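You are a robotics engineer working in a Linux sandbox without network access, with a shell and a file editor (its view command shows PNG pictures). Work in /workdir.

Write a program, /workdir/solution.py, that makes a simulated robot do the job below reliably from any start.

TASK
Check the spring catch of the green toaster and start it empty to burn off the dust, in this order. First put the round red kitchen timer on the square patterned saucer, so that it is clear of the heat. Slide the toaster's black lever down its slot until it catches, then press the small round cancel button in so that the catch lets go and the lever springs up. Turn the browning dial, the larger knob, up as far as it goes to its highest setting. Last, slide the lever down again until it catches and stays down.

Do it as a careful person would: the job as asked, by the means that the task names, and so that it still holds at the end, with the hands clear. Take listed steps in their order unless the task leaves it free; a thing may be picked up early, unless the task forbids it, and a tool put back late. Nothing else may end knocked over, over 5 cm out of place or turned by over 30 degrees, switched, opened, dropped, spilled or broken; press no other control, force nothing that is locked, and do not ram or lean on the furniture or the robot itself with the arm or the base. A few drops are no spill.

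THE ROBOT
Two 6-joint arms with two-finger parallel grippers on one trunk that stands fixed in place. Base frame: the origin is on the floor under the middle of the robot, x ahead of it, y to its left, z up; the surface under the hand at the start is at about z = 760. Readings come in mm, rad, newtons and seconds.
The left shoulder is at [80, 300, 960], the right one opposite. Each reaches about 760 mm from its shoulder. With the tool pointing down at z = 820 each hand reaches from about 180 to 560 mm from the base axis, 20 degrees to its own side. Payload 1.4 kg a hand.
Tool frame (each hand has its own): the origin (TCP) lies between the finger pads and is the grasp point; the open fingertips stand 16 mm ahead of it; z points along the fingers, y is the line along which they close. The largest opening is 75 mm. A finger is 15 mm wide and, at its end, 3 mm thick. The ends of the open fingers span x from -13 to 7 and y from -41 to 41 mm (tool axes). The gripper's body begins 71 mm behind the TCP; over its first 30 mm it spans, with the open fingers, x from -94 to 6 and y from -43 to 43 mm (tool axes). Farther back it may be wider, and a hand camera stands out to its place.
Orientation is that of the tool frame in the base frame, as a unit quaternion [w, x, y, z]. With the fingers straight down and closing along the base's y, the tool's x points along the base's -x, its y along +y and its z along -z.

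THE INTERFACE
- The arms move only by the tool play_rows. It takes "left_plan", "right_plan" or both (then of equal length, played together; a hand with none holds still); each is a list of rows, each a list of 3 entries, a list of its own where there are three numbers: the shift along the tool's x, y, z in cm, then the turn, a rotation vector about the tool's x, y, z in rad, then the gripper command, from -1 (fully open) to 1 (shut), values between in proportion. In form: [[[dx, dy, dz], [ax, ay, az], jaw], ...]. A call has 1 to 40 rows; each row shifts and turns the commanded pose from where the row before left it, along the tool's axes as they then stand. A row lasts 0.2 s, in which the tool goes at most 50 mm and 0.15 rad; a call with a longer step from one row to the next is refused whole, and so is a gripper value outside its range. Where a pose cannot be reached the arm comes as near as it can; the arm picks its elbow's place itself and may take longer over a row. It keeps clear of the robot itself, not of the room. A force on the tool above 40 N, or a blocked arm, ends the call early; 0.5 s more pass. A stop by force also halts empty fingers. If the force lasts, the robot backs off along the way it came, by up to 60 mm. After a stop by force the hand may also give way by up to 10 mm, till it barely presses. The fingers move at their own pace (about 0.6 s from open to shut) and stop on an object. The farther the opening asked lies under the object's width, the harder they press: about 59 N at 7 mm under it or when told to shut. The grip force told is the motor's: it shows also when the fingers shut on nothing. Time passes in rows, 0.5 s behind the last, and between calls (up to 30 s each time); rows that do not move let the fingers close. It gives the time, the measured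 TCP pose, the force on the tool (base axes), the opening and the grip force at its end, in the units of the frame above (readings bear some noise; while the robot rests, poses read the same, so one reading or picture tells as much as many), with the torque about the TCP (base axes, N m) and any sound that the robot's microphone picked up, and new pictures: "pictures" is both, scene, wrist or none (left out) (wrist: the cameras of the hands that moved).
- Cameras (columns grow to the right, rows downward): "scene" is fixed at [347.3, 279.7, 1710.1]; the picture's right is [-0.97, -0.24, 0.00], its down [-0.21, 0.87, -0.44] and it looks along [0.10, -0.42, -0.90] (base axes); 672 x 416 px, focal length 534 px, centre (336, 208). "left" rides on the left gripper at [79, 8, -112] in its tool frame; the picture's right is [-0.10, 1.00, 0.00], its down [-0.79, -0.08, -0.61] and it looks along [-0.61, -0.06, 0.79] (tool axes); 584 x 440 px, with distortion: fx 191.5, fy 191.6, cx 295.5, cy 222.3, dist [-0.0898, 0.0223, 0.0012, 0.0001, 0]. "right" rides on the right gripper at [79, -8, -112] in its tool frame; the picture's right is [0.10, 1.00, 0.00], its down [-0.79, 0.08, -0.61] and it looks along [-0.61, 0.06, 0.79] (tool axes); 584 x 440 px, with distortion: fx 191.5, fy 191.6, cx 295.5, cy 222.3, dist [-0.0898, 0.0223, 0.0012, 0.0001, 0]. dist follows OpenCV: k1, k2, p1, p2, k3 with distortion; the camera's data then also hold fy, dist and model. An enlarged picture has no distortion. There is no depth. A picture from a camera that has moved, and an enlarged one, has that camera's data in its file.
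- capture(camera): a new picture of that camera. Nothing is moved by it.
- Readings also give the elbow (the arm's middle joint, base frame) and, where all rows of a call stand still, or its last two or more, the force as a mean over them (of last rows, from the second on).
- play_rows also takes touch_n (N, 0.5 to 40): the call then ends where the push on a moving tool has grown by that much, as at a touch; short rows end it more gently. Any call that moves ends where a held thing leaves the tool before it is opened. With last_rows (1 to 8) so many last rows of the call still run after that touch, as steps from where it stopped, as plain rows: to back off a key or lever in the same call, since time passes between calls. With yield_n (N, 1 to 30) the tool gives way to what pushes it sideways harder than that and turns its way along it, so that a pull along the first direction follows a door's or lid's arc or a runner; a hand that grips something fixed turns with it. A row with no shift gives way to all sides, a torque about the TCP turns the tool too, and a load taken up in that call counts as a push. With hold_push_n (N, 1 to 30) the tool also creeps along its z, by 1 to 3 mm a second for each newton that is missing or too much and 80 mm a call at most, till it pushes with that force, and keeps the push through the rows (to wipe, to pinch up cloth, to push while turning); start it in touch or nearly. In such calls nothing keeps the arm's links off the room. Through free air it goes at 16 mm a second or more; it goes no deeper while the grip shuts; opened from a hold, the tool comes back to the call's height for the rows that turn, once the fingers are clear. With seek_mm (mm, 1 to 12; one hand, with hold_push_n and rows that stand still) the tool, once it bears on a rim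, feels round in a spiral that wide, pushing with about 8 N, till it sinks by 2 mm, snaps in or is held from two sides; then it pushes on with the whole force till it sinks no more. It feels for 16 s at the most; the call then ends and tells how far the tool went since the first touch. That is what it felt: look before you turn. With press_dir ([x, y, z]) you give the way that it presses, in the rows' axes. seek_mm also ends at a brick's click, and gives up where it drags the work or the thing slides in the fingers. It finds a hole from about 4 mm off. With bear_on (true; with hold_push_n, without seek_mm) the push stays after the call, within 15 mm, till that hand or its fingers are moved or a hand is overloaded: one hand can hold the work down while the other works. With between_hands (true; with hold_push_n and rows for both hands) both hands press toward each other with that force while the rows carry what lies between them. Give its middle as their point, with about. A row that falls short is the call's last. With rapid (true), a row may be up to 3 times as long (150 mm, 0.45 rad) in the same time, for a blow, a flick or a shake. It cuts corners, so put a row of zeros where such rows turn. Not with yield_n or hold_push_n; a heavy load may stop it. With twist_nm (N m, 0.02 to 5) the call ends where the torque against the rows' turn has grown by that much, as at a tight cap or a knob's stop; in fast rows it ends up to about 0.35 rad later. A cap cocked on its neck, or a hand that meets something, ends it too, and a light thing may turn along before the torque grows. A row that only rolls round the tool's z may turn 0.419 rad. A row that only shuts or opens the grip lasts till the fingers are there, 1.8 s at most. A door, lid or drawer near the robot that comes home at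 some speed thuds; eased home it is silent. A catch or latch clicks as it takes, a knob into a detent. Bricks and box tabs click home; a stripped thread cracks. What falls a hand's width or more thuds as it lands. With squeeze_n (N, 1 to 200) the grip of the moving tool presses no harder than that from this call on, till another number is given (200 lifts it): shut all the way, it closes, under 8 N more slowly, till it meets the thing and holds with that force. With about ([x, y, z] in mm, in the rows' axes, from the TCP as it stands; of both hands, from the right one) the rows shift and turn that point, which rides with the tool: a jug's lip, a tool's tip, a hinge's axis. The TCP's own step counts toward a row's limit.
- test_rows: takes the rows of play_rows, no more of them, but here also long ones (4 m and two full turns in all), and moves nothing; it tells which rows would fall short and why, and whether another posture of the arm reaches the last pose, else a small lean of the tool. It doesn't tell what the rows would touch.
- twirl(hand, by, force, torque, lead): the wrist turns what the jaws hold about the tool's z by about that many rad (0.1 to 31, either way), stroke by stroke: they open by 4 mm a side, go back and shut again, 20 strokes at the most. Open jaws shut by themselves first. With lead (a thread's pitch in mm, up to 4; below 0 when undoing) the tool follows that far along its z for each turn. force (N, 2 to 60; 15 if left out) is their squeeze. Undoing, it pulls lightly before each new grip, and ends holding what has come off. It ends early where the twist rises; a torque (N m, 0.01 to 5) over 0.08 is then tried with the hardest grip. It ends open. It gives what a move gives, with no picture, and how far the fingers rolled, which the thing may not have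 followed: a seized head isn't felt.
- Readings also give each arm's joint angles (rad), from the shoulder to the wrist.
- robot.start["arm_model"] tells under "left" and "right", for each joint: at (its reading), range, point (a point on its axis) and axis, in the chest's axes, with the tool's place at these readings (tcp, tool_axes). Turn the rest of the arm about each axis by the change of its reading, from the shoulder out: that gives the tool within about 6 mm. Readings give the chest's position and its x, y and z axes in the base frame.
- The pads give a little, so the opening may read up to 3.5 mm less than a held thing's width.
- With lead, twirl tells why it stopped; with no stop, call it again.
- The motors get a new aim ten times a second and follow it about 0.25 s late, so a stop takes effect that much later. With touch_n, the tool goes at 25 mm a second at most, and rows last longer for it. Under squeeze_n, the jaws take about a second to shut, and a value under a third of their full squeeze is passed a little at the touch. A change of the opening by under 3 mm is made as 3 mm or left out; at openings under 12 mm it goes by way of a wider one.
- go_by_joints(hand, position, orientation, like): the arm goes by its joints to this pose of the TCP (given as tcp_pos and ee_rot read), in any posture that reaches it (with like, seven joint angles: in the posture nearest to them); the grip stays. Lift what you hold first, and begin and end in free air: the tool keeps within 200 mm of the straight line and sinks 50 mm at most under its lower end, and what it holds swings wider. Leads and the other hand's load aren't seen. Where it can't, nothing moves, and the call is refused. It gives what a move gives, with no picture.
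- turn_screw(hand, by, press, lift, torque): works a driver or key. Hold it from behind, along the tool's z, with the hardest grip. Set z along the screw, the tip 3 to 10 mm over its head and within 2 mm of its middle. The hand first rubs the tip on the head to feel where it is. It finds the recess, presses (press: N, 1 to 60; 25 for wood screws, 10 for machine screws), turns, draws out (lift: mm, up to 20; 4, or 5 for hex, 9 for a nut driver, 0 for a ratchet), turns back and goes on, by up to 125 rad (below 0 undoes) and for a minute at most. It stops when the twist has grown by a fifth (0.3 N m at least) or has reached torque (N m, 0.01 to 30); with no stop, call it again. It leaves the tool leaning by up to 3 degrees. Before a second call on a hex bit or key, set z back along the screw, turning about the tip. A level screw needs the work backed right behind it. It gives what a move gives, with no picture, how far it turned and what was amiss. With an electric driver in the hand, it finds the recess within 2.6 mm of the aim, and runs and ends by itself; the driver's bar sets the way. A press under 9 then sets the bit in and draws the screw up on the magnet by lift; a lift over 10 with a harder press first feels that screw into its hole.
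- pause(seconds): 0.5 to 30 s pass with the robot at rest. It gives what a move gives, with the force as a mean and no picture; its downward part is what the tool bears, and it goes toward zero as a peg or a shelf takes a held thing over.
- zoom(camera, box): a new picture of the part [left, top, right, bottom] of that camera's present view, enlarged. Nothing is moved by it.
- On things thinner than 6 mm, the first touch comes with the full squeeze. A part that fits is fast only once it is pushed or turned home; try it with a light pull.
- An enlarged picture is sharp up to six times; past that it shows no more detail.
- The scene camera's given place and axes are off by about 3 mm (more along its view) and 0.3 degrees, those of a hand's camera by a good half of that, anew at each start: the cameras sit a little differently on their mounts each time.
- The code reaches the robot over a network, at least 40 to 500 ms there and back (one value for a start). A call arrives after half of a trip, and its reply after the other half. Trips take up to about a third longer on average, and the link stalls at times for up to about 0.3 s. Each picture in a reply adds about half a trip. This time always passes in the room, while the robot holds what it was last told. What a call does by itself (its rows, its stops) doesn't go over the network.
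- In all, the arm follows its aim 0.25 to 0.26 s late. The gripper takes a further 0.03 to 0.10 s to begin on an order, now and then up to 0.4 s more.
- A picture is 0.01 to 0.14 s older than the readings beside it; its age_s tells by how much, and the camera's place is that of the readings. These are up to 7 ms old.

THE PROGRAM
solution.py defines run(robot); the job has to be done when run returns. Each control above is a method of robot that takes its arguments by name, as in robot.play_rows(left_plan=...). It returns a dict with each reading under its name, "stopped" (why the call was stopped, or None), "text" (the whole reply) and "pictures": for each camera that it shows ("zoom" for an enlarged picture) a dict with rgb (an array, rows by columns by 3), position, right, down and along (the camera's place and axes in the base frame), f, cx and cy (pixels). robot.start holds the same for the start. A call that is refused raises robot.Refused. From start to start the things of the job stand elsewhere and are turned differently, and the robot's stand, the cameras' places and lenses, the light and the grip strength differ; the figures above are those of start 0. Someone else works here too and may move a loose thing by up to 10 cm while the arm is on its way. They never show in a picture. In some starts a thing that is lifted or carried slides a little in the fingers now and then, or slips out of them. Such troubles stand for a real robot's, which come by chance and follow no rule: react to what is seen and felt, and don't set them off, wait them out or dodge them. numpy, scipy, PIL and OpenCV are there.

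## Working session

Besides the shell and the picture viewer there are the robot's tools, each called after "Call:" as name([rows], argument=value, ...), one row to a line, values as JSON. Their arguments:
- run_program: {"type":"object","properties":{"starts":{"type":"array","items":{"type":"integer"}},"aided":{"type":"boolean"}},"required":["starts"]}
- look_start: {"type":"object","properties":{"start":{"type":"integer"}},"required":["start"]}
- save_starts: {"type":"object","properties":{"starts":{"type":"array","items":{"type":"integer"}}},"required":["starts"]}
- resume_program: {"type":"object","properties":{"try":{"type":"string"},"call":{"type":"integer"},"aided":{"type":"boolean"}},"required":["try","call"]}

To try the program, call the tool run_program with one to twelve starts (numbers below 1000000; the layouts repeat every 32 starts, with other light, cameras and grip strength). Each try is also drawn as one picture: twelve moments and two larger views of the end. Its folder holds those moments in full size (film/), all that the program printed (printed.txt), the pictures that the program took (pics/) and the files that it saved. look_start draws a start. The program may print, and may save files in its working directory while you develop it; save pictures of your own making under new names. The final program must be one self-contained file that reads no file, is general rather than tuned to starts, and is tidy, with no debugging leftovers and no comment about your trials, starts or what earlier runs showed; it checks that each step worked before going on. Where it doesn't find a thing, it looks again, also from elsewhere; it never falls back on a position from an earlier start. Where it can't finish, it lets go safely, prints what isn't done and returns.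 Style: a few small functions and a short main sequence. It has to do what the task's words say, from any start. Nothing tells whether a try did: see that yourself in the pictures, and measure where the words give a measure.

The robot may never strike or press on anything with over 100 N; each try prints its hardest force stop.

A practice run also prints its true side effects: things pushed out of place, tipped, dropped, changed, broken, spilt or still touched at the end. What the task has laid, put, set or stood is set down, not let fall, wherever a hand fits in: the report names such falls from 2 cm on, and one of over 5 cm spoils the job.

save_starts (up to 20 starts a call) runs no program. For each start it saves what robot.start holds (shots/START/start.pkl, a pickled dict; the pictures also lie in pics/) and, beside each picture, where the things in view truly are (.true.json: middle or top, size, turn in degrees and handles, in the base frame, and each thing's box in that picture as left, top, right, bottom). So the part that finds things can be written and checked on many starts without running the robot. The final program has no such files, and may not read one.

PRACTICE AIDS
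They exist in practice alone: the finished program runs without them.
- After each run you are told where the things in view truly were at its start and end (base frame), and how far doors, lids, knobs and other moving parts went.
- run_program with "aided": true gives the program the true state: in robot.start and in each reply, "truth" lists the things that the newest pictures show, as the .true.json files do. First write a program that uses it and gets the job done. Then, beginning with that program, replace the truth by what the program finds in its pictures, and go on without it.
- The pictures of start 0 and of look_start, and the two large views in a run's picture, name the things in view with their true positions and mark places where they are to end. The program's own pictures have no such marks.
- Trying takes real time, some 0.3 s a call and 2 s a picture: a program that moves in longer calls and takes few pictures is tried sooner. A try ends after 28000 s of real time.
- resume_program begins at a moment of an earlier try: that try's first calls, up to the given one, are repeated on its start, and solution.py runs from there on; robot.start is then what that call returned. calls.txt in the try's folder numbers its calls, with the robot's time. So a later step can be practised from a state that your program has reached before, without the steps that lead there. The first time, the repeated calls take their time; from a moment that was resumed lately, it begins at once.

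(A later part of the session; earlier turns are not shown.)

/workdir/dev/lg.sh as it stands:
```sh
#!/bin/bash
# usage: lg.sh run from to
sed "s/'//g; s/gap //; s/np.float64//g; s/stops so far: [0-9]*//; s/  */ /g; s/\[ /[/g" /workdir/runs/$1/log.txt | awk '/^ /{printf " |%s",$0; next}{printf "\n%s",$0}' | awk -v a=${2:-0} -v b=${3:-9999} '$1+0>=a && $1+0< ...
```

Call:
run_program(starts=[33,38,39,46,48,49,34,36,41,55], aided=true)

```text
start 33: the program ran to its end; ended at 209 s after 152 calls; force stops 2, the hardest at 48 N; side effects: none; picture: runs/013_start33/film.png
truly, at the start (base frame, mm): kitchen timer middle [643.0, -130.0, 967.0], turned 91.0 degrees; square patterned saucer middle [649.0, 94.0, 768.0], turned -33.0 degrees; toaster lever middle [711.0, -130.0, 886.0], slid to -0.0 (shut 0.0, open 76.0); toaster cancel button middle [605.0, -100.0, 798.0], slid to -0.0 (shut 0.0, open 2.0); toaster browning dial middle [602.0, -160.0, 798.0], turned to 100.0 degrees (shut 0.0, open 250.0); red napkin middle [520.0, 300.0, 760.0], its own corners [[630.0, 190.0, 760.0], [630.0, 410.0, 760.0], [410.0, 410.0, 760.0], [410.0, 190.0, 760.0]], 100% lying open; dial middle [642.0, -131.0, 997.0], turned to 0.0 degrees (shut 0.0, open 355.0); green napkin middle [521.0, -601.0, 762.0], its own corners [[574.0, -655.0, 760.0], [575.0, -654.0, 761.0], [574.0, -653.0, 761.0], [571.0, -655.0, 762.0]], 26% lying open; toaster middle [742.0, -130.0, 855.0], turned -90.0 degrees; pot of thyme middle [820.0, 290.0, 896.0], turned 77.0 degrees; water jug middle [758.0, -573.0, 840.0], turned -70.0 degrees
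truly, at the end (base frame, mm): kitchen timer middle [650.0, 96.0, 781.0], turned 111.0 degrees; square patterned saucer middle [649.0, 94.0, 768.0], turned -33.0 degrees; toaster lever middle [711.0, -129.0, 811.0], slid to 75.4 (shut 0.0, open 76.0); toaster cancel button middle [605.0, -99.0, 798.0], slid to -0.0 (shut 0.0, open 2.0); toaster browning dial middle [601.0, -159.0, 798.0], turned to 250.0 degrees (shut 0.0, open 250.0); red napkin middle [520.0, 300.0, 760.0], its own corners [[630.0, 190.0, 760.0], [630.0, 410.0, 760.0], [410.0, 410.0, 760.0], [410.0, 190.0, 760.0]], 100% lying open; dial middle [650.0, 96.0, 812.0], turned to 0.1 degrees (shut 0.0, open 355.0); green napkin middle [521.0, -601.0, 762.0], its own corners [[574.0, -655.0, 760.0], [575.0, -654.0, 761.0], [574.0, -653.0, 761.0], [571.0, -655.0, 762.0]], 26% lying open; toaster middle [742.0, -130.0, 855.0], turned -90.0 degrees; pot of thyme middle [820.0, 290.0, 896.0], turned 77.0 degrees
truly, parts that move: toaster lever slides from 0 (shut) to 76 (open) mm: -0 at the start, -0 to 75.4 on the way, 75.4 at the end; toaster cancel button slides from 0 (shut) to 2 (open) mm: -0 at the start, -0 to 1.2 on the way, -0 at the end; toaster browning dial turns from 0 (shut) to 250 (open) degrees: 100 at the start, 100 to 250 on the way, 250 at the end; dial turns from 0 (shut) to 355 (open) degrees: 0 at the start, 0 to 0.1 on the way, 0.1 at the end

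start 38: the program ran to its end; ended at 195 s after 155 calls; force stops 2, the hardest at 40 N; side effects: none; picture: runs/013_start38/film.png
truly, at the start (base frame, mm): kitchen timer middle [643.0, -130.0, 967.0], turned 91.0 degrees; square patterned saucer middle [596.0, 68.0, 768.0], turned -126.0 degrees; toaster lever middle [711.0, -130.0, 886.0], slid to -0.0 (shut 0.0, open 76.0); toaster cancel button middle [605.0, -100.0, 798.0], slid to -0.0 (shut 0.0, open 2.0); toaster browning dial middle [602.0, -160.0, 798.0], turned to 100.0 degrees (shut 0.0, open 250.0); red napkin middle [520.0, 300.0, 760.0], its own corners [[630.0, 190.0, 760.0], [630.0, 410.0, 760.0], [410.0, 410.0, 760.0], [410.0, 190.0, 760.0]], 100% lying open; dial middle [642.0, -131.0, 997.0], turned to 0.0 degrees (shut 0.0, open 355.0); green napkin middle [521.0, -601.0, 762.0], its own corners [[574.0, -655.0, 760.0], [575.0, -654.0, 761.0], [574.0, -653.0, 761.0], [571.0, -655.0, 762.0]], 26% lying open; toaster middle [742.0, -130.0, 855.0], turned -90.0 degrees; pot of thyme middle [820.0, 290.0, 896.0], turned 77.0 degrees; water jug middle [758.0, -573.0, 840.0], turned -70.0 degrees
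truly, at the end (base frame, mm): kitchen timer middle [602.0, 66.0, 781.0], turned 106.0 degrees; square patterned saucer middle [596.0, 68.0, 768.0], turned -126.0 degrees; toaster lever middle [711.0, -130.0, 811.0], slid to 75.4 (shut 0.0, open 76.0); toaster cancel button middle [605.0, -99.0, 798.0], slid to -0.0 (shut 0.0, open 2.0); toaster browning dial middle [601.0, -159.0, 798.0], turned to 250.0 degrees (shut 0.0, open 250.0); red napkin middle [520.0, 300.0, 760.0], its own corners [[630.0, 190.0, 760.0], [630.0, 410.0, 760.0], [410.0, 410.0, 760.0], [410.0, 190.0, 760.0]], 100% lying open; dial middle [602.0, 66.0, 812.0], turned to 0.0 degrees (shut 0.0, open 355.0); green napkin middle [521.0, -601.0, 762.0], its own corners [[574.0, -655.0, 760.0], [575.0, -654.0, 761.0], [574.0, -653.0, 761.0], [571.0, -655.0, 762.0]], 26% lying open; toaster middle [742.0, -130.0, 855.0], turned -90.0 degrees; pot of thyme middle [820.0, 290.0, 896.0], turned 77.0 degrees
truly, parts that move: toaster lever slides from 0 (shut) to 76 (open) mm: -0 at the start, -0 to 75.4 on the way, 75.4 at the end; toaster cancel button slides from 0 (shut) to 2 (open) mm: -0 at the start, -0 to 0.4 on the way, -0 at the end; toaster browning dial turns from 0 (shut) to 250 (open) degrees: 100 at the start, 100 to 250 on the way, 250 at the end; dial turns from 0 (shut) to 355 (open) degrees: 0 at the start, 0 to 0 on the way, 0 at the end

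start 39: the program ran to its end; ended at 208 s after 173 calls; force stops 1, the hardest at 40 N; side effects: none; picture: runs/013_start39/film.png
truly, at the start (base frame, mm): kitchen timer middle [643.0, -130.0, 967.0], turned 91.0 degrees; square patterned saucer middle [702.0, 54.0, 768.0], turned 98.0 degrees; toaster lever middle [711.0, -130.0, 886.0], slid to -0.0 (shut 0.0, open 76.0); toaster cancel button middle [605.0, -100.0, 798.0], slid to -0.0 (shut 0.0, open 2.0); toaster browning dial middle [602.0, -160.0, 798.0], turned to 100.0 degrees (shut 0.0, open 250.0); red napkin middle [520.0, 300.0, 760.0], its own corners [[630.0, 190.0, 760.0], [630.0, 410.0, 760.0], [410.0, 410.0, 760.0], [410.0, 190.0, 760.0]], 100% lying open; dial middle [642.0, -131.0, 997.0], turned to 0.0 degrees (shut 0.0, open 355.0); green napkin middle [521.0, -601.0, 762.0], its own corners [[574.0, -655.0, 760.0], [575.0, -654.0, 761.0], [574.0, -653.0, 761.0], [571.0, -655.0, 762.0]], 26% lying open; toaster middle [742.0, -130.0, 855.0], turned -90.0 degrees; pot of thyme middle [820.0, 290.0, 896.0], turned 77.0 degrees; water jug middle [758.0, -573.0, 840.0], turned -70.0 degrees
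truly, at the end (base frame, mm): kitchen timer middle [702.0, 52.0, 781.0], turned 115.0 degrees; square patterned saucer middle [702.0, 54.0, 768.0], turned 98.0 degrees; toaster lever middle [711.0, -130.0, 811.0], slid to 75.4 (shut 0.0, open 76.0); toaster cancel button middle [605.0, -99.0, 798.0], slid to -0.0 (shut 0.0, open 2.0); toaster browning dial middle [601.0, -159.0, 798.0], turned to 250.0 degrees (shut 0.0, open 250.0); red napkin middle [520.0, 300.0, 760.0], its own corners [[630.0, 190.0, 760.0], [630.0, 410.0, 760.0], [410.0, 410.0, 760.0], [410.0, 190.0, 760.0]], 100% lying open; green napkin middle [521.0, -601.0, 762.0], its own corners [[574.0, -655.0, 760.0], [575.0, -654.0, 761.0], [574.0, -653.0, 761.0], [571.0, -655.0, 762.0]], 26% lying open; toaster middle [742.0, -130.0, 855.0], turned -90.0 degrees; dial middle [702.0, 52.0, 812.0], turned to 0.0 degrees (shut 0.0, open 355.0); pot of thyme middle [820.0, 290.0, 896.0], turned 77.0 degrees; water jug middle [758.0, -573.0, 840.0], turned -70.0 degrees
truly, parts that move: toaster lever slides from 0 (shut) to 76 (open) mm: -0 at the start, -0 to 75.7 on the way, 75.4 at the end; toaster cancel button slides from 0 (shut) to 2 (open) mm: -0 at the start, -0 to 0.8 on the way, -0 at the end; toaster browning dial turns from 0 (shut) to 250 (open) degrees: 100 at the start, 100 to 250 on the way, 250 at the end; dial turns from 0 (shut) to 355 (open) degrees: 0 at the start, 0 to 0.1 on the way, 0 at the end

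start 46: the program ran to its end; ended at 190 s after 165 calls; force stops 2, the hardest at 40 N; side effects: none; picture: runs/013_start46/film.png
truly, at the start (base frame, mm): kitchen timer middle [643.0, -80.0, 967.0], turned 91.0 degrees; square patterned saucer middle [718.0, 112.0, 768.0], turned 63.0 degrees; toaster lever middle [711.0, -80.0, 886.0], slid to -0.0 (shut 0.0, open 76.0); toaster cancel button middle [605.0, -50.0, 798.0], slid to -0.0 (shut 0.0, open 2.0); toaster browning dial middle [602.0, -110.0, 798.0], turned to 100.0 degrees (shut 0.0, open 250.0); red napkin middle [520.0, 350.0, 760.0], its own corners [[630.0, 240.0, 760.0], [630.0, 460.0, 760.0], [410.0, 460.0, 760.0], [410.0, 240.0, 760.0]], 100% lying open; green napkin middle [521.0, -551.0, 762.0], its own corners [[574.0, -605.0, 760.0], [575.0, -604.0, 761.0], [574.0, -603.0, 761.0], [571.0, -605.0, 762.0]], 26% lying open; dial middle [642.0, -81.0, 997.0], turned to 0.0 degrees (shut 0.0, open 355.0); toaster middle [742.0, -80.0, 855.0], turned -90.0 degrees; water jug middle [758.0, -523.0, 840.0], turned -70.0 degrees; pot of thyme middle [820.0, 340.0, 896.0], turned 77.0 degrees; table fork middle [531.0, -700.0, 761.0], turned 0.0 degrees
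truly, at the end (base frame, mm): kitchen timer middle [722.0, 113.0, 781.0], turned 108.0 degrees; square patterned saucer middle [718.0, 112.0, 768.0], turned 63.0 degrees; toaster lever middle [711.0, -80.0, 811.0], slid to 75.4 (shut 0.0, open 76.0); toaster cancel button middle [605.0, -50.0, 798.0], slid to -0.0 (shut 0.0, open 2.0); toaster browning dial middle [601.0, -110.0, 798.0], turned to 250.0 degrees (shut 0.0, open 250.0); red napkin middle [520.0, 350.0, 760.0], its own corners [[630.0, 240.0, 760.0], [630.0, 460.0, 760.0], [410.0, 460.0, 760.0], [410.0, 240.0, 760.0]], 100% lying open; green napkin middle [521.0, -551.0, 762.0], its own corners [[574.0, -605.0, 760.0], [575.0, -604.0, 761.0], [574.0, -603.0, 761.0], [571.0, -605.0, 762.0]], 26% lying open; dial middle [722.0, 113.0, 812.0], turned to 0.0 degrees (shut 0.0, open 355.0); toaster middle [742.0, -80.0, 855.0], turned -90.0 degrees; pot of thyme middle [820.0, 340.0, 896.0], turned 77.0 degrees; water jug middle [758.0, -523.0, 840.0], turned -70.0 degrees; table fork middle [531.0, -700.0, 761.0], turned 0.0 degrees
truly, parts that move: toaster lever slides from 0 (shut) to 76 (open) mm: -0 at the start, -0 to 75.4 on the way, 75.4 at the end; toaster cancel button slides from 0 (shut) to 2 (open) mm: -0 at the start, -0 to 0.9 on the way, -0 at the end; toaster browning dial turns from 0 (shut) to 250 (open) degrees: 100 at the start, 100 to 250 on the way, 250 at the end; dial turns from 0 (shut) to 355 (open) degrees: 0 at the start, 0 to 0 on the way, 0 at the end

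start 48: the program ran to its end; ended at 205 s after 167 calls; force stops 1, the hardest at 40 N; side effects: none; picture: runs/013_start48/film.png
truly, at the start (base frame, mm): kitchen timer middle [643.0, -80.0, 967.0], turned 91.0 degrees; square patterned saucer middle [762.0, 161.0, 768.0], turned 2.0 degrees; toaster lever middle [711.0, -80.0, 886.0], slid to -0.0 (shut 0.0, open 76.0); toaster cancel button middle [605.0, -50.0, 798.0], slid to -0.0 (shut 0.0, open 2.0); toaster browning dial middle [602.0, -110.0, 798.0], turned to 100.0 degrees (shut 0.0, open 250.0); red napkin middle [520.0, 350.0, 760.0], its own corners [[630.0, 240.0, 760.0], [630.0, 460.0, 760.0], [410.0, 460.0, 760.0], [410.0, 240.0, 760.0]], 100% lying open; green napkin middle [521.0, -551.0, 762.0], its own corners [[574.0, -605.0, 760.0], [575.0, -604.0, 761.0], [574.0, -603.0, 761.0], [571.0, -605.0, 762.0]], 26% lying open; dial middle [642.0, -81.0, 997.0], turned to 0.0 degrees (shut 0.0, open 355.0); toaster middle [742.0, -80.0, 855.0], turned -90.0 degrees; water jug middle [758.0, -523.0, 840.0], turned -70.0 degrees; pot of thyme middle [820.0, 340.0, 896.0], turned 77.0 degrees; table fork middle [531.0, -700.0, 761.0], turned 0.0 degrees
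truly, at the end (base frame, mm): kitchen timer middle [768.0, 159.0, 781.0], turned 113.0 degrees; square patterned saucer middle [762.0, 161.0, 768.0], turned 2.0 degrees; toaster lever middle [711.0, -80.0, 811.0], slid to 75.4 (shut 0.0, open 76.0); toaster cancel button middle [605.0, -50.0, 798.0], slid to -0.0 (shut 0.0, open 2.0); toaster browning dial middle [601.0, -110.0, 798.0], turned to 250.0 degrees (shut 0.0, open 250.0); red napkin middle [520.0, 350.0, 760.0], its own corners [[630.0, 240.0, 760.0], [630.0, 460.0, 760.0], [410.0, 460.0, 760.0], [410.0, 240.0, 760.0]], 100% lying open; green napkin middle [521.0, -551.0, 762.0], its own corners [[574.0, -605.0, 760.0], [575.0, -604.0, 761.0], [574.0, -603.0, 761.0], [571.0, -605.0, 762.0]], 26% lying open; dial middle [768.0, 159.0, 812.0], turned to 0.0 degrees (shut 0.0, open 355.0); toaster middle [742.0, -80.0, 855.0], turned -90.0 degrees; pot of thyme middle [820.0, 340.0, 896.0], turned 77.0 degrees; water jug middle [758.0, -523.0, 840.0], turned -70.0 degrees
truly, parts that move: toaster lever slides from 0 (shut) to 76 (open) mm: -0 at the start, -0 to 75.9 on the way, 75.4 at the end; toaster cancel button slides from 0 (shut) to 2 (open) mm: -0 at the start, -0 to 1 on the way, -0 at the end; toaster browning dial turns from 0 (shut) to 250 (open) degrees: 100 at the start, 99.9 to 250 on the way, 250 at the end; dial turns from 0 (shut) to 355 (open) degrees: 0 at the start, 0 to 0 on the way, 0 at the end

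start 49: the program ran to its end; ended at 183 s after 155 calls; force stops 0; side effects: none; picture: runs/013_start49/film.png
truly, at the start (base frame, mm): kitchen timer middle [643.0, -130.0, 967.0], turned 91.0 degrees; square patterned saucer middle [709.0, 98.0, 768.0], turned 86.0 degrees; toaster lever middle [711.0, -130.0, 886.0], slid to -0.0 (shut 0.0, open 76.0); toaster cancel button middle [605.0, -100.0, 798.0], slid to -0.0 (shut 0.0, open 2.0); toaster browning dial middle [602.0, -160.0, 798.0], turned to 100.0 degrees (shut 0.0, open 250.0); red napkin middle [520.0, 300.0, 760.0], its own corners [[630.0, 190.0, 760.0], [630.0, 410.0, 760.0], [410.0, 410.0, 760.0], [410.0, 190.0, 760.0]], 100% lying open; dial middle [642.0, -131.0, 997.0], turned to 0.0 degrees (shut 0.0, open 355.0); green napkin middle [521.0, -601.0, 762.0], its own corners [[574.0, -655.0, 760.0], [575.0, -654.0, 761.0], [574.0, -653.0, 761.0], [571.0, -655.0, 762.0]], 26% lying open; toaster middle [742.0, -130.0, 855.0], turned -90.0 degrees; pot of thyme middle [820.0, 290.0, 896.0], turned 77.0 degrees; water jug middle [758.0, -573.0, 840.0], turned -70.0 degrees
truly, at the end (base frame, mm): kitchen timer middle [714.0, 94.0, 781.0], turned 113.0 degrees; square patterned saucer middle [709.0, 98.0, 768.0], turned 85.0 degrees; toaster lever middle [711.0, -130.0, 811.0], slid to 75.4 (shut 0.0, open 76.0); toaster cancel button middle [605.0, -99.0, 798.0], slid to -0.0 (shut 0.0, open 2.0); toaster browning dial middle [601.0, -159.0, 798.0], turned to 250.0 degrees (shut 0.0, open 250.0); red napkin middle [520.0, 300.0, 760.0], its own corners [[630.0, 190.0, 760.0], [630.0, 410.0, 760.0], [410.0, 410.0, 760.0], [410.0, 190.0, 760.0]], 100% lying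 open; green napkin middle [521.0, -601.0, 762.0], its own corners [[574.0, -655.0, 760.0], [575.0, -654.0, 761.0], [574.0, -653.0, 761.0], [571.0, -655.0, 762.0]], 26% lying open; dial middle [714.0, 94.0, 812.0], turned to 0.0 degrees (shut 0.0, open 355.0); toaster middle [742.0, -130.0, 855.0], turned -90.0 degrees; pot of thyme middle [820.0, 290.0, 896.0], turned 77.0 degrees; water jug middle [758.0, -573.0, 840.0], turned -70.0 degrees
truly, parts that move: toaster lever slides from 0 (shut) to 76 (open) mm: -0 at the start, -0 to 76 on the way, 75.4 at the end; toaster cancel button slides from 0 (shut) to 2 (open) mm: -0 at the start, -0 to 1 on the way, -0 at the end; toaster browning dial turns from 0 (shut) to 250 (open) degrees: 100 at the start, 99.9 to 250 on the way, 250 at the end; dial turns from 0 (shut) to 355 (open) degrees: 0 at the start, 0 to 0 on the way, 0 at the end

start 34: the program ran to its end; ended at 177 s after 152 calls; force stops 0; side effects: none; picture: runs/013_start34/film.png
truly, at the start (base frame, mm): kitchen timer middle [593.0, -130.0, 967.0], turned 91.0 degrees; square patterned saucer middle [666.0, 104.0, 768.0], turned -2.0 degrees; toaster lever middle [661.0, -130.0, 886.0], slid to -0.0 (shut 0.0, open 76.0); toaster cancel button middle [555.0, -100.0, 798.0], slid to -0.0 (shut 0.0, open 2.0); toaster browning dial middle [552.0, -160.0, 798.0], turned to 100.0 degrees (shut 0.0, open 250.0); red napkin middle [470.0, 300.0, 760.0], its own corners [[580.0, 190.0, 760.0], [580.0, 410.0, 760.0], [360.0, 410.0, 760.0], [360.0, 190.0, 760.0]], 100% lying open; dial middle [592.0, -131.0, 997.0], turned to 0.0 degrees (shut 0.0, open 355.0); green napkin middle [471.0, -601.0, 762.0], its own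 corners [[524.0, -655.0, 760.0], [525.0, -654.0, 761.0], [524.0, -653.0, 761.0], [521.0, -655.0, 762.0]], 26% lying open; toaster middle [692.0, -130.0, 855.0], turned -90.0 degrees; pot of thyme middle [770.0, 290.0, 896.0], turned 77.0 degrees; water jug middle [708.0, -573.0, 840.0], turned -70.0 degrees
truly, at the end (base frame, mm): kitchen timer middle [666.0, 105.0, 781.0], turned 112.0 degrees; square patterned saucer middle [666.0, 104.0, 768.0], turned -2.0 degrees; toaster lever middle [661.0, -130.0, 811.0], slid to 75.4 (shut 0.0, open 76.0); toaster cancel button middle [555.0, -100.0, 798.0], slid to -0.0 (shut 0.0, open 2.0); toaster browning dial middle [551.0, -160.0, 798.0], turned to 250.0 degrees (shut 0.0, open 250.0); red napkin middle [470.0, 300.0, 760.0], its own corners [[580.0, 190.0, 760.0], [580.0, 410.0, 760.0], [360.0, 410.0, 760.0], [360.0, 190.0, 760.0]], 100% lying open; green napkin middle [471.0, -601.0, 762.0], its own corners [[524.0, -655.0, 760.0], [525.0, -654.0, 761.0], [524.0, -653.0, 761.0], [521.0, -655.0, 762.0]], 26% lying open; dial middle [666.0, 105.0, 812.0], turned to 0.2 degrees (shut 0.0, open 355.0); toaster middle [692.0, -130.0, 855.0], turned -90.0 degrees; pot of thyme middle [770.0, 290.0, 896.0], turned 77.0 degrees; water jug middle [708.0, -573.0, 840.0], turned -70.0 degrees
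truly, parts that move: toaster lever slides from 0 (shut) to 76 (open) mm: -0 at the start, -0 to 76 on the way, 75.4 at the end; toaster cancel button slides from 0 (shut) to 2 (open) mm: -0 at the start, -0 to 1 on the way, -0 at the end; toaster browning dial turns from 0 (shut) to 250 (open) degrees: 100 at the start, 100 to 250 on the way, 250 at the end; dial turns from 0 (shut) to 355 (open) degrees: 0 at the start, 0 to 0.2 on the way, 0.2 at the end

start 36: the program ran to its end; ended at 185 s after 153 calls; force stops 0; side effects: none; picture: runs/013_start36/film.png
truly, at the start (base frame, mm): kitchen timer middle [593.0, -130.0, 967.0], turned 91.0 degrees; square patterned saucer middle [503.0, 48.0, 768.0], turned 174.0 degrees; toaster lever middle [661.0, -130.0, 886.0], slid to -0.0 (shut 0.0, open 76.0); toaster cancel button middle [555.0, -100.0, 798.0], slid to -0.0 (shut 0.0, open 2.0); toaster browning dial middle [552.0, -160.0, 798.0], turned to 100.0 degrees (shut 0.0, open 250.0); red napkin middle [470.0, 300.0, 760.0], its own corners [[580.0, 190.0, 760.0], [580.0, 410.0, 760.0], [360.0, 410.0, 760.0], [360.0, 190.0, 760.0]], 100% lying open; dial middle [592.0, -131.0, 997.0], turned to 0.0 degrees (shut 0.0, open 355.0); green napkin middle [471.0, -601.0, 762.0], its own corners [[524.0, -655.0, 760.0], [525.0, -654.0, 761.0], [524.0, -653.0, 761.0], [521.0, -655.0, 762.0]], 26% lying open; toaster middle [692.0, -130.0, 855.0], turned -90.0 degrees; pot of thyme middle [770.0, 290.0, 896.0], turned 77.0 degrees; water jug middle [708.0, -573.0, 840.0], turned -70.0 degrees
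truly, at the end (base frame, mm): kitchen timer middle [502.0, 43.0, 781.0], turned 99.0 degrees; square patterned saucer middle [503.0, 48.0, 768.0], turned 175.0 degrees; toaster lever middle [661.0, -129.0, 811.0], slid to 75.4 (shut 0.0, open 76.0); toaster cancel button middle [555.0, -99.0, 798.0], slid to -0.0 (shut 0.0, open 2.0); toaster browning dial middle [551.0, -159.0, 798.0], turned to 250.0 degrees (shut 0.0, open 250.0); red napkin middle [470.0, 300.0, 760.0], its own corners [[580.0, 190.0, 760.0], [580.0, 410.0, 760.0], [360.0, 410.0, 760.0], [360.0, 190.0, 760.0]], 100% lying open; dial middle [502.0, 43.0, 812.0], turned to 0.0 degrees (shut 0.0, open 355.0); green napkin middle [471.0, -601.0, 762.0], its own corners [[524.0, -655.0, 760.0], [525.0, -654.0, 761.0], [524.0, -653.0, 761.0], [521.0, -655.0, 762.0]], 26% lying open; toaster middle [692.0, -130.0, 855.0], turned -90.0 degrees; pot of thyme middle [770.0, 290.0, 896.0], turned 77.0 degrees; water jug middle [708.0, -573.0, 840.0], turned -70.0 degrees
truly, parts that move: toaster lever slides from 0 (shut) to 76 (open) mm: -0 at the start, -0 to 75.9 on the way, 75.4 at the end; toaster cancel button slides from 0 (shut) to 2 (open) mm: -0 at the start, -0 to 1.4 on the way, -0 at the end; toaster browning dial turns from 0 (shut) to 250 (open) degrees: 100 at the start, 99.9 to 250 on the way, 250 at the end; dial turns from 0 (shut) to 355 (open) degrees: 0 at the start, 0 to 0 on the way, 0 at the end

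start 41: the program ran to its end; ended at 36 s after 25 calls; force stops 0; side effects: timer tipped; timer on the floor; timer was dropped, not set down; picture: runs/013_start41/film.png
truly, at the start (base frame, mm): kitchen timer middle [593.0, -80.0, 967.0], turned 91.0 degrees; square patterned saucer middle [577.0, 96.0, 768.0], turned 99.0 degrees; toaster lever middle [661.0, -80.0, 886.0], slid to -0.0 (shut 0.0, open 76.0); toaster cancel button middle [555.0, -50.0, 798.0], slid to -0.0 (shut 0.0, open 2.0); toaster browning dial middle [552.0, -110.0, 798.0], turned to 100.0 degrees (shut 0.0, open 250.0); red napkin middle [470.0, 350.0, 760.0], its own corners [[580.0, 240.0, 760.0], [580.0, 460.0, 760.0], [360.0, 460.0, 760.0], [360.0, 240.0, 760.0]], 100% lying open; green napkin middle [471.0, -551.0, 762.0], its own corners [[524.0, -605.0, 760.0], [525.0, -604.0, 761.0], [524.0, -603.0, 761.0], [521.0, -605.0, 762.0]], 26% lying open; dial middle [592.0, -81.0, 997.0], turned to 0.0 degrees (shut 0.0, open 355.0); toaster middle [692.0, -80.0, 855.0], turned -90.0 degrees; pot of thyme middle [770.0, 340.0, 896.0], turned 77.0 degrees; water jug middle [708.0, -523.0, 840.0], turned -70.0 degrees; table fork middle [481.0, -700.0, 761.0], turned 0.0 degrees
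truly, at the end (base frame, mm): kitchen timer middle [78.0, -489.0, 31.0], turned 112.0 degrees; square patterned saucer middle [577.0, 96.0, 768.0], turned 99.0 degrees; toaster lever middle [661.0, -80.0, 886.0], slid to -0.0 (shut 0.0, open 76.0); toaster cancel button middle [555.0, -50.0, 798.0], slid to -0.0 (shut 0.0, open 2.0); toaster browning dial middle [552.0, -110.0, 798.0], turned to 100.0 degrees (shut 0.0, open 250.0); red napkin middle [470.0, 350.0, 760.0], its own corners [[580.0, 240.0, 760.0], [580.0, 460.0, 760.0], [360.0, 460.0, 760.0], [360.0, 240.0, 760.0]], 100% lying open; green napkin middle [471.0, -551.0, 762.0], its own corners [[524.0, -605.0, 760.0], [525.0, -604.0, 761.0], [524.0, -603.0, 761.0], [521.0, -605.0, 762.0]], 26% lying open; toaster middle [692.0, -80.0, 855.0], turned -90.0 degrees; water jug middle [708.0, -523.0, 840.0], turned -70.0 degrees; pot of thyme middle [770.0, 340.0, 896.0], turned 77.0 degrees; table fork middle [481.0, -700.0, 761.0], turned 0.0 degrees
truly, parts that move: toaster lever slides from 0 (shut) to 76 (open) mm: -0 at the start, -0 to -0 on the way, -0 at the end; toaster cancel button slides from 0 (shut) to 2 (open) mm: -0 at the start, -0 to -0 on the way, -0 at the end; toaster browning dial turns from 0 (shut) to 250 (open) degrees: 100 at the start, 100 to 100 on the way, 100 at the end; dial turns from 0 (shut) to 355 (open) degrees: 0 at the start, 0 to 0 on the way, 0 at the end
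Not done: not found: find_timer

start 55: the program ran to its end; ended at 31 s after 26 calls; force stops 0; side effects: timer tipped; timer on the floor; timer was dropped, not set down; picture: runs/013_start55/film.png
truly, at the start (base frame, mm): kitchen timer middle [593.0, -80.0, 967.0], turned 91.0 degrees; square patterned saucer middle [470.0, 100.0, 768.0], turned 5.0 degrees; toaster lever middle [661.0, -80.0, 886.0], slid to -0.0 (shut 0.0, open 76.0); toaster cancel button middle [555.0, -50.0, 798.0], slid to -0.0 (shut 0.0, open 2.0); toaster browning dial middle [552.0, -110.0, 798.0], turned to 100.0 degrees (shut 0.0, open 250.0); red napkin middle [470.0, 350.0, 760.0], its own corners [[580.0, 240.0, 760.0], [580.0, 460.0, 760.0], [360.0, 460.0, 760.0], [360.0, 240.0, 760.0]], 100% lying open; green napkin middle [471.0, -551.0, 762.0], its own corners [[524.0, -605.0, 760.0], [525.0, -604.0, 761.0], [524.0, -603.0, 761.0], [521.0, -605.0, 762.0]], 26% lying open; dial middle [592.0, -81.0, 997.0], turned to 0.0 degrees (shut 0.0, open 355.0); toaster middle [692.0, -80.0, 855.0], turned -90.0 degrees; water jug middle [708.0, -523.0, 840.0], turned -70.0 degrees; pot of thyme middle [770.0, 340.0, 896.0], turned 77.0 degrees; table fork middle [481.0, -700.0, 761.0], turned 0.0 degrees
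truly, at the end (base frame, mm): kitchen timer middle [-605.0, -130.0, 31.0], turned 141.0 degrees; square patterned saucer middle [470.0, 103.0, 768.0], turned 3.0 degrees; toaster lever middle [661.0, -80.0, 886.0], slid to -0.0 (shut 0.0, open 76.0); toaster cancel button middle [555.0, -50.0, 798.0], slid to -0.0 (shut 0.0, open 2.0); toaster browning dial middle [552.0, -110.0, 798.0], turned to 100.0 degrees (shut 0.0, open 250.0); red napkin middle [470.0, 350.0, 760.0], its own corners [[580.0, 240.0, 760.0], [580.0, 460.0, 760.0], [360.0, 460.0, 760.0], [360.0, 240.0, 760.0]], 100% lying open; green napkin middle [471.0, -551.0, 762.0], its own corners [[524.0, -605.0, 760.0], [525.0, -604.0, 761.0], [524.0, -603.0, 761.0], [521.0, -605.0, 762.0]], 26% lying open; toaster middle [692.0, -80.0, 855.0], turned -90.0 degrees; water jug middle [708.0, -523.0, 840.0], turned -70.0 degrees; pot of thyme middle [770.0, 340.0, 896.0], turned 77.0 degrees; table fork middle [481.0, -700.0, 761.0], turned 0.0 degrees
truly, parts that move: toaster lever slides from 0 (shut) to 76 (open) mm: -0 at the start, -0 to -0 on the way, -0 at the end; toaster cancel button slides from 0 (shut) to 2 (open) mm: -0 at the start, -0 to -0 on the way, -0 at the end; toaster browning dial turns from 0 (shut) to 250 (open) degrees: 100 at the start, 100 to 100 on the way, 100 at the end; dial turns from 0 (shut) to 355 (open) degrees: 0 at the start, 0 to 0 on the way, 0 at the end
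Not done: not found: find_timer
```

```bash
cd /workdir; dev/lg.sh 013_start41 5 30 260; echo; echo; dev/lg.sh 013_start55 5 30 260; echo; for s in 33 38 39 46 48; do echo == $s; grep -h "stopped" runs/013_start$s/log.txt | cut -c1-250; done
```

```text
5 t6.1 l 16 [528.5 -37.6 1028.4] F [-8.5 6. -2.8] 74.9 e74  | lead [1.1 -3. -1.2 -0. -0.4 0.6]
6 zoom left  | sight [6.9 -8.5 -2.8 2.1 2.5 0.1] {scale bottom: 96, scale top: 100, left: 95, right: 100} total [6.9 -8.5 -2.8] [2.1 2.5 0.1]
7 t8.2 l 2 [559.5 -60.6 1018.7] F [-9.5 6.7 -4. ] 74.9 e57  | lead [1.2 -0.3 -5.7 -0. 0.5 0.2]
8 t9.3 l 1 [559. -57.9 1011. ] F [0.5 0.4 -0.5] 74.9 e58  | lead [-0.4 0.9 -4.7 -0. 0.7 -0.1]
9 zoom left  | sight [-2.8 -1.3 -1.3 0.2 -0.1 -0. ] {scale bottom: 97, scale top: 100, left: 92, right: 100} total [4.1 -9.8 -4.1] [2.3 2.4 0.1] | pick -35.65 38
10 t11.5 l 3 [578.8 -69.5 995.4] F [-11.8 8.5 -4.7] 74.9 e50  | lead [1.4 0.8 -6.9 0. 0.7 -0.2]
11 t12.6 l 1 [581.4 -69.8 993. ] F [-6.6 4.8 -1.6] 74.9 e49  | lead [0.7 1. -6.6 0.1 0.7 -0.4]
12 t14.0 l 3 [592.2 -78.5 984. ] F [-11.7 7.9 -3.5] 74.9 e41  | lead [0.8 2. -8.5 0.3 0.7 -0.3]
13 t15.7 l 1 [592.6 -79.3 984.6] F [2.5 -2.6 1.9] 61.6 e41  | lead [0.2 2.4 -9. 0.2 0.7 -0.2] | held [24.8 0. 17.8] 61.6
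14 t17.5 l 5 [586.5 -73.3 989.7] F [3.6 -2.1 -2.3] 61.6 e48 tim=[587.0, -75.0, 971.0]  | lead [-7.2 6.5 12.7 0.2 -4.5 0.1]
15 t19.1 l 4 [589.8 -75.7 1025.4] F [11.8 -8. 1.2] 61.6 e48 tim=[591.0, -79.0, 1006.0] tilt=7  | lead [-6.6 3.7 13.4 0. -4.8 0.3]
16 capture scene tim=[592.0, -79.0, 1008.0] | saucer 0.48 [318. 232. 776.]
17 t21.6 l 5 [541.6 -39.9 1068.6] F [7. -5.8 1.7] 61.6 e67 tim=[542.0, -43.0, 1050.0] tilt=8  | lead [-4.1 1.7 10.1 0.2 -4. 0.4]
18 t25.9 l 17 [419.3 295.3 877.9] F [-5.4 -1.3 -0.5] 74.9 e93 tim=[78.0, -489.0, 31.0] tilt=90 heard: thud, thud, thud  | lead [-4.7 5.3 13.5 -0.1 1.1 0.2]
19 capture scene  | saucer 0.9 [578. 90. 776.]
20 t29.1 l 9 [393.9 179.7 872.1] F [4.8 0.2 0.4] 74.9 e150  | lead [-9. 5.4 14.5 -0.1 -0.7 0.4]
21 t30.2 l 1 [393.8 179.6 872. ] F [3.2 -0.9 -1.4] 74.9 e150  | lead [-9.4 5.7 14.2 -0.1 -0.8 0.5]
22 t32.1 l 5 [345. 199.8 919.2] F [4.4 -1. 1. ] 74.9 e154  | lead [-5.9 5.4 15.5 0.3 0.5 0.1]
23 t35.0 l 10 [394.2 297.6 883.3] F [-6.4 1.1 0.2] 74.9 e94  | lead [-3.1 5.2 17.3 -0.3 0.4 -0.1]
24 capture scene  | timer 0.38 [384. 340. 812.]
25 capture scene  | timer 0.38 [384. 340. 812.]


5 t4.8 l 16 [526.6 -32.9 1033.2] F [-6. 4.3 -1.6] 75.0 e71  | lead [0.2 -2.8 -3.3 -0. -0.4 0.5]
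6 zoom left  | sight [1.8 -5.8 2.5 3. 0.7 -0.1] {scale bottom: 100, scale top: 100, left: 100, right: 100} total [1.8 -5.8 2.5] [3. 0.7 -0.1]
7 t6.4 l 2 [558. -56.8 1007.7] F [-8. 5.5 -3. ] 75.0 e61  | lead [2. 1.2 -3.9 0.3 0.1 -0. ]
8 t7.2 l 1 [558.4 -56.3 1007.9] F [2.9 -3.2 1.5] 75.0 e61  | lead [2. 2.8 -4.8 0. 0.6 -0.2]
9 t8.1 l 1 [558.2 -54. 1005. ] F [0.1 -0.1 0.1] 75.0 e61  | lead [1.5 3.6 -4.1 -0. 0.7 -0.3]
10 zoom left  | sight [-4. -1.7 -1.9 0.1 -0.2 -0. ] {scale bottom: 100, scale top: 100, left: 88, right: 100} total [-2.2 -7.5 0.6] [3.1 0.5 -0.2] | pick -35.36 37
11 t9.5 l 3 [582.3 -64.9 990.6] F [-11.5 7.6 -3.8] 75.0 e50  | lead [1.1 2.5 -7. -0. 0.5 -0.2]
12 t10.3 l 1 [582.4 -65.8 989.9] F [-4.4 2.9 -0.7] 75.0 e50  | lead [0.7 2.4 -9.3 -0. 0.3 -0.1]
13 t11.6 l 3 [593.6 -74.4 977.3] F [-8. 5.5 -2.5] 75.0 e45  | lead [1.7 1.6 -8.5 -0.1 0.5 -0.1]
14 t13.0 l 1 [593.7 -75.9 977.7] F [0.9 -0.7 1.1] 61.3 e45 tim=[594.0, -80.0, 967.0]  | lead [1.7 2.7 -8.6 -0.2 0.6 -0. ] | held [22.9 0. 16.6] 61.3
15 t14.7 l 5 [589.3 -68.8 984.2] F [10.8 -7.4 0.6] 61.3 e49 tim=[588.0, -75.0, 972.0]  | lead [-5.9 6.1 13.5 -0.1 -4.6 0.2]
16 t16.1 l 4 [593.3 -71.1 1016.3] F [4. -3. -3.3] 61.3 e49 tim=[593.0, -77.0, 1004.0] tilt=6  | lead [-7.3 4.1 16.5 -0.1 -5.6 0.4]
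17 capture scene  | saucer 0.49 [468. 96. 776.]
18 t18.1 l 5 [546.8 -37.4 1064.4] F [8.8 -7. 1.8] 61.3 e67 tim=[547.0, -44.0, 1054.0] tilt=8  | lead [-5.7 2.4 10.3 -0. -4.1 0.4]
19 t22.1 l 17 [411.8 289.7 875.9] F [1.9 -0.3 0.7] 75.0 e96 tim=[-885.0, 98.0, 31.0] tilt=90 S=[470.0, 103.0, 768.0] heard: thud, thud, thud, thud  | lead [0.7 10. 15.3 -0.5 0.9 0.3]
20 capture scene tim=[-868.0, 84.0, 31.0] | saucer 0.88 [470. 100. 776.]
21 t25.1 l 10 [379.9 164.4 874.9] F [1.2 1.9 0. ] 75.0 e151 tim=[-610.0, -125.0, 31.0]  | lead [-4.1 8.1 11.6 -0.2 -0.7 0.4]
22 t26.0 l 1 [379.6 164. 874.9] F [2.9 -0.3 0.6] 75.0 e151 tim=[-605.0, -130.0, 31.0]  | lead [-3.6 8.8 11.7 -0.1 -0.7 0.3]
23 t27.7 l 5 [331.4 187.5 921. ] F [1.3 -1.6 -0.4] 75.0 e154  | lead [-1.2 7.6 12.6 0.1 0.5 0. ]
24 t30.3 l 10 [392.1 295.7 878.3] F [-9. -1.3 -0.5] 75.0 e95  | lead [3.1 10. 18.5 -0.2 0.4 -0.5]
25 capture scene  | timer 0.31 [386. 310. 812.]
26 capture scene  | timer 0.32 [386. 310. 812.]

== 33
53 t72.7 r 3 [ 584.2 -128.2  853.6] F [0.  0.7 2.4] gap 33.5 e96 lev=74.6 stops so far: 1, the hardest at 48 N stopped in row 3 (right hand): the force on the tool passed its limit at 48 N (the readings are from after the stop); the commanded pose is
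145 t197.3 r 4 [ 582.5 -126.7  854.7] F [3.6 0.8 2. ] gap 33.5 e98 lev=74.5 stops so far: 2, the hardest at 48 N stopped in row 4 (right hand): the force on the tool passed its limit at 40 N (the readings are from after the stop); the commanded pose 
== 38
52 t64.4 r 3 [ 584.9 -130.5  843.6] F [-1.4 -0.7  1.4] gap 33.7 e93 lev=74.4 stops so far: 1, the hardest at 40 N stopped in row 3 (right hand): the force on the tool passed its limit at 40 N (the readings are from after the stop); the commanded pose
148 t184.4 r 3 [ 584.3 -130.1  846.5] F [ 0.2 -1.   1.4] gap 33.7 e94 lev=74.4 stops so far: 2, the hardest at 40 N stopped in row 2 (right hand): the force on the tool passed its limit at 40 N (the readings are from after the stop); the commanded po
== 39
15 t16.2 l 5 [ 643.8 -122.5 1039.4] F [-3.2  1.8 -1.6] gap 33.4 e47 tim=[646.0, -123.0, 967.0] stopped in row 5 (left hand): the held thing left the tool; the commanded pose is now the measured one stopped in row 5 (left hand): the held thing left th
166 t198.1 r 3 [ 579.7 -125.2  862.9] F [1.3 0.4 1.9] gap 33.4 e99 lev=74.6 stops so far: 1, the hardest at 40 N stopped in row 3 (right hand): the force on the tool passed its limit at 40 N (the readings are from after the stop); the commanded pose 
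== 46
51 t57.6 r 3 [587.3 -83.7 837.9] F [-1.4 -0.1  2.8] gap 33.5 e84 lev=74.5 stops so far: 1, the hardest at 40 N stopped in row 3 (right hand): the force on the tool passed its limit at 40 N (the readings are from after the stop); the commanded pose is
158 t180.1 r 4 [588.6 -83.1 838.6] F [-1.6  0.4  0.9] gap 33.5 e86 lev=74.7 stops so far: 2, the hardest at 40 N stopped in row 2 (right hand): the force on the tool passed its limit at 40 N (the readings are from after the stop); the commanded pose 
== 48
159 t193.6 r 3 [587.9 -84.7 837.5] F [-0.5 -0.4  1.8] gap 33.7 e82 lev=74.4 stops so far: 1, the hardest at 40 N stopped in row 3 (right hand): the force on the tool passed its limit at 40 N (the readings are from after the stop); the commanded pose 
```

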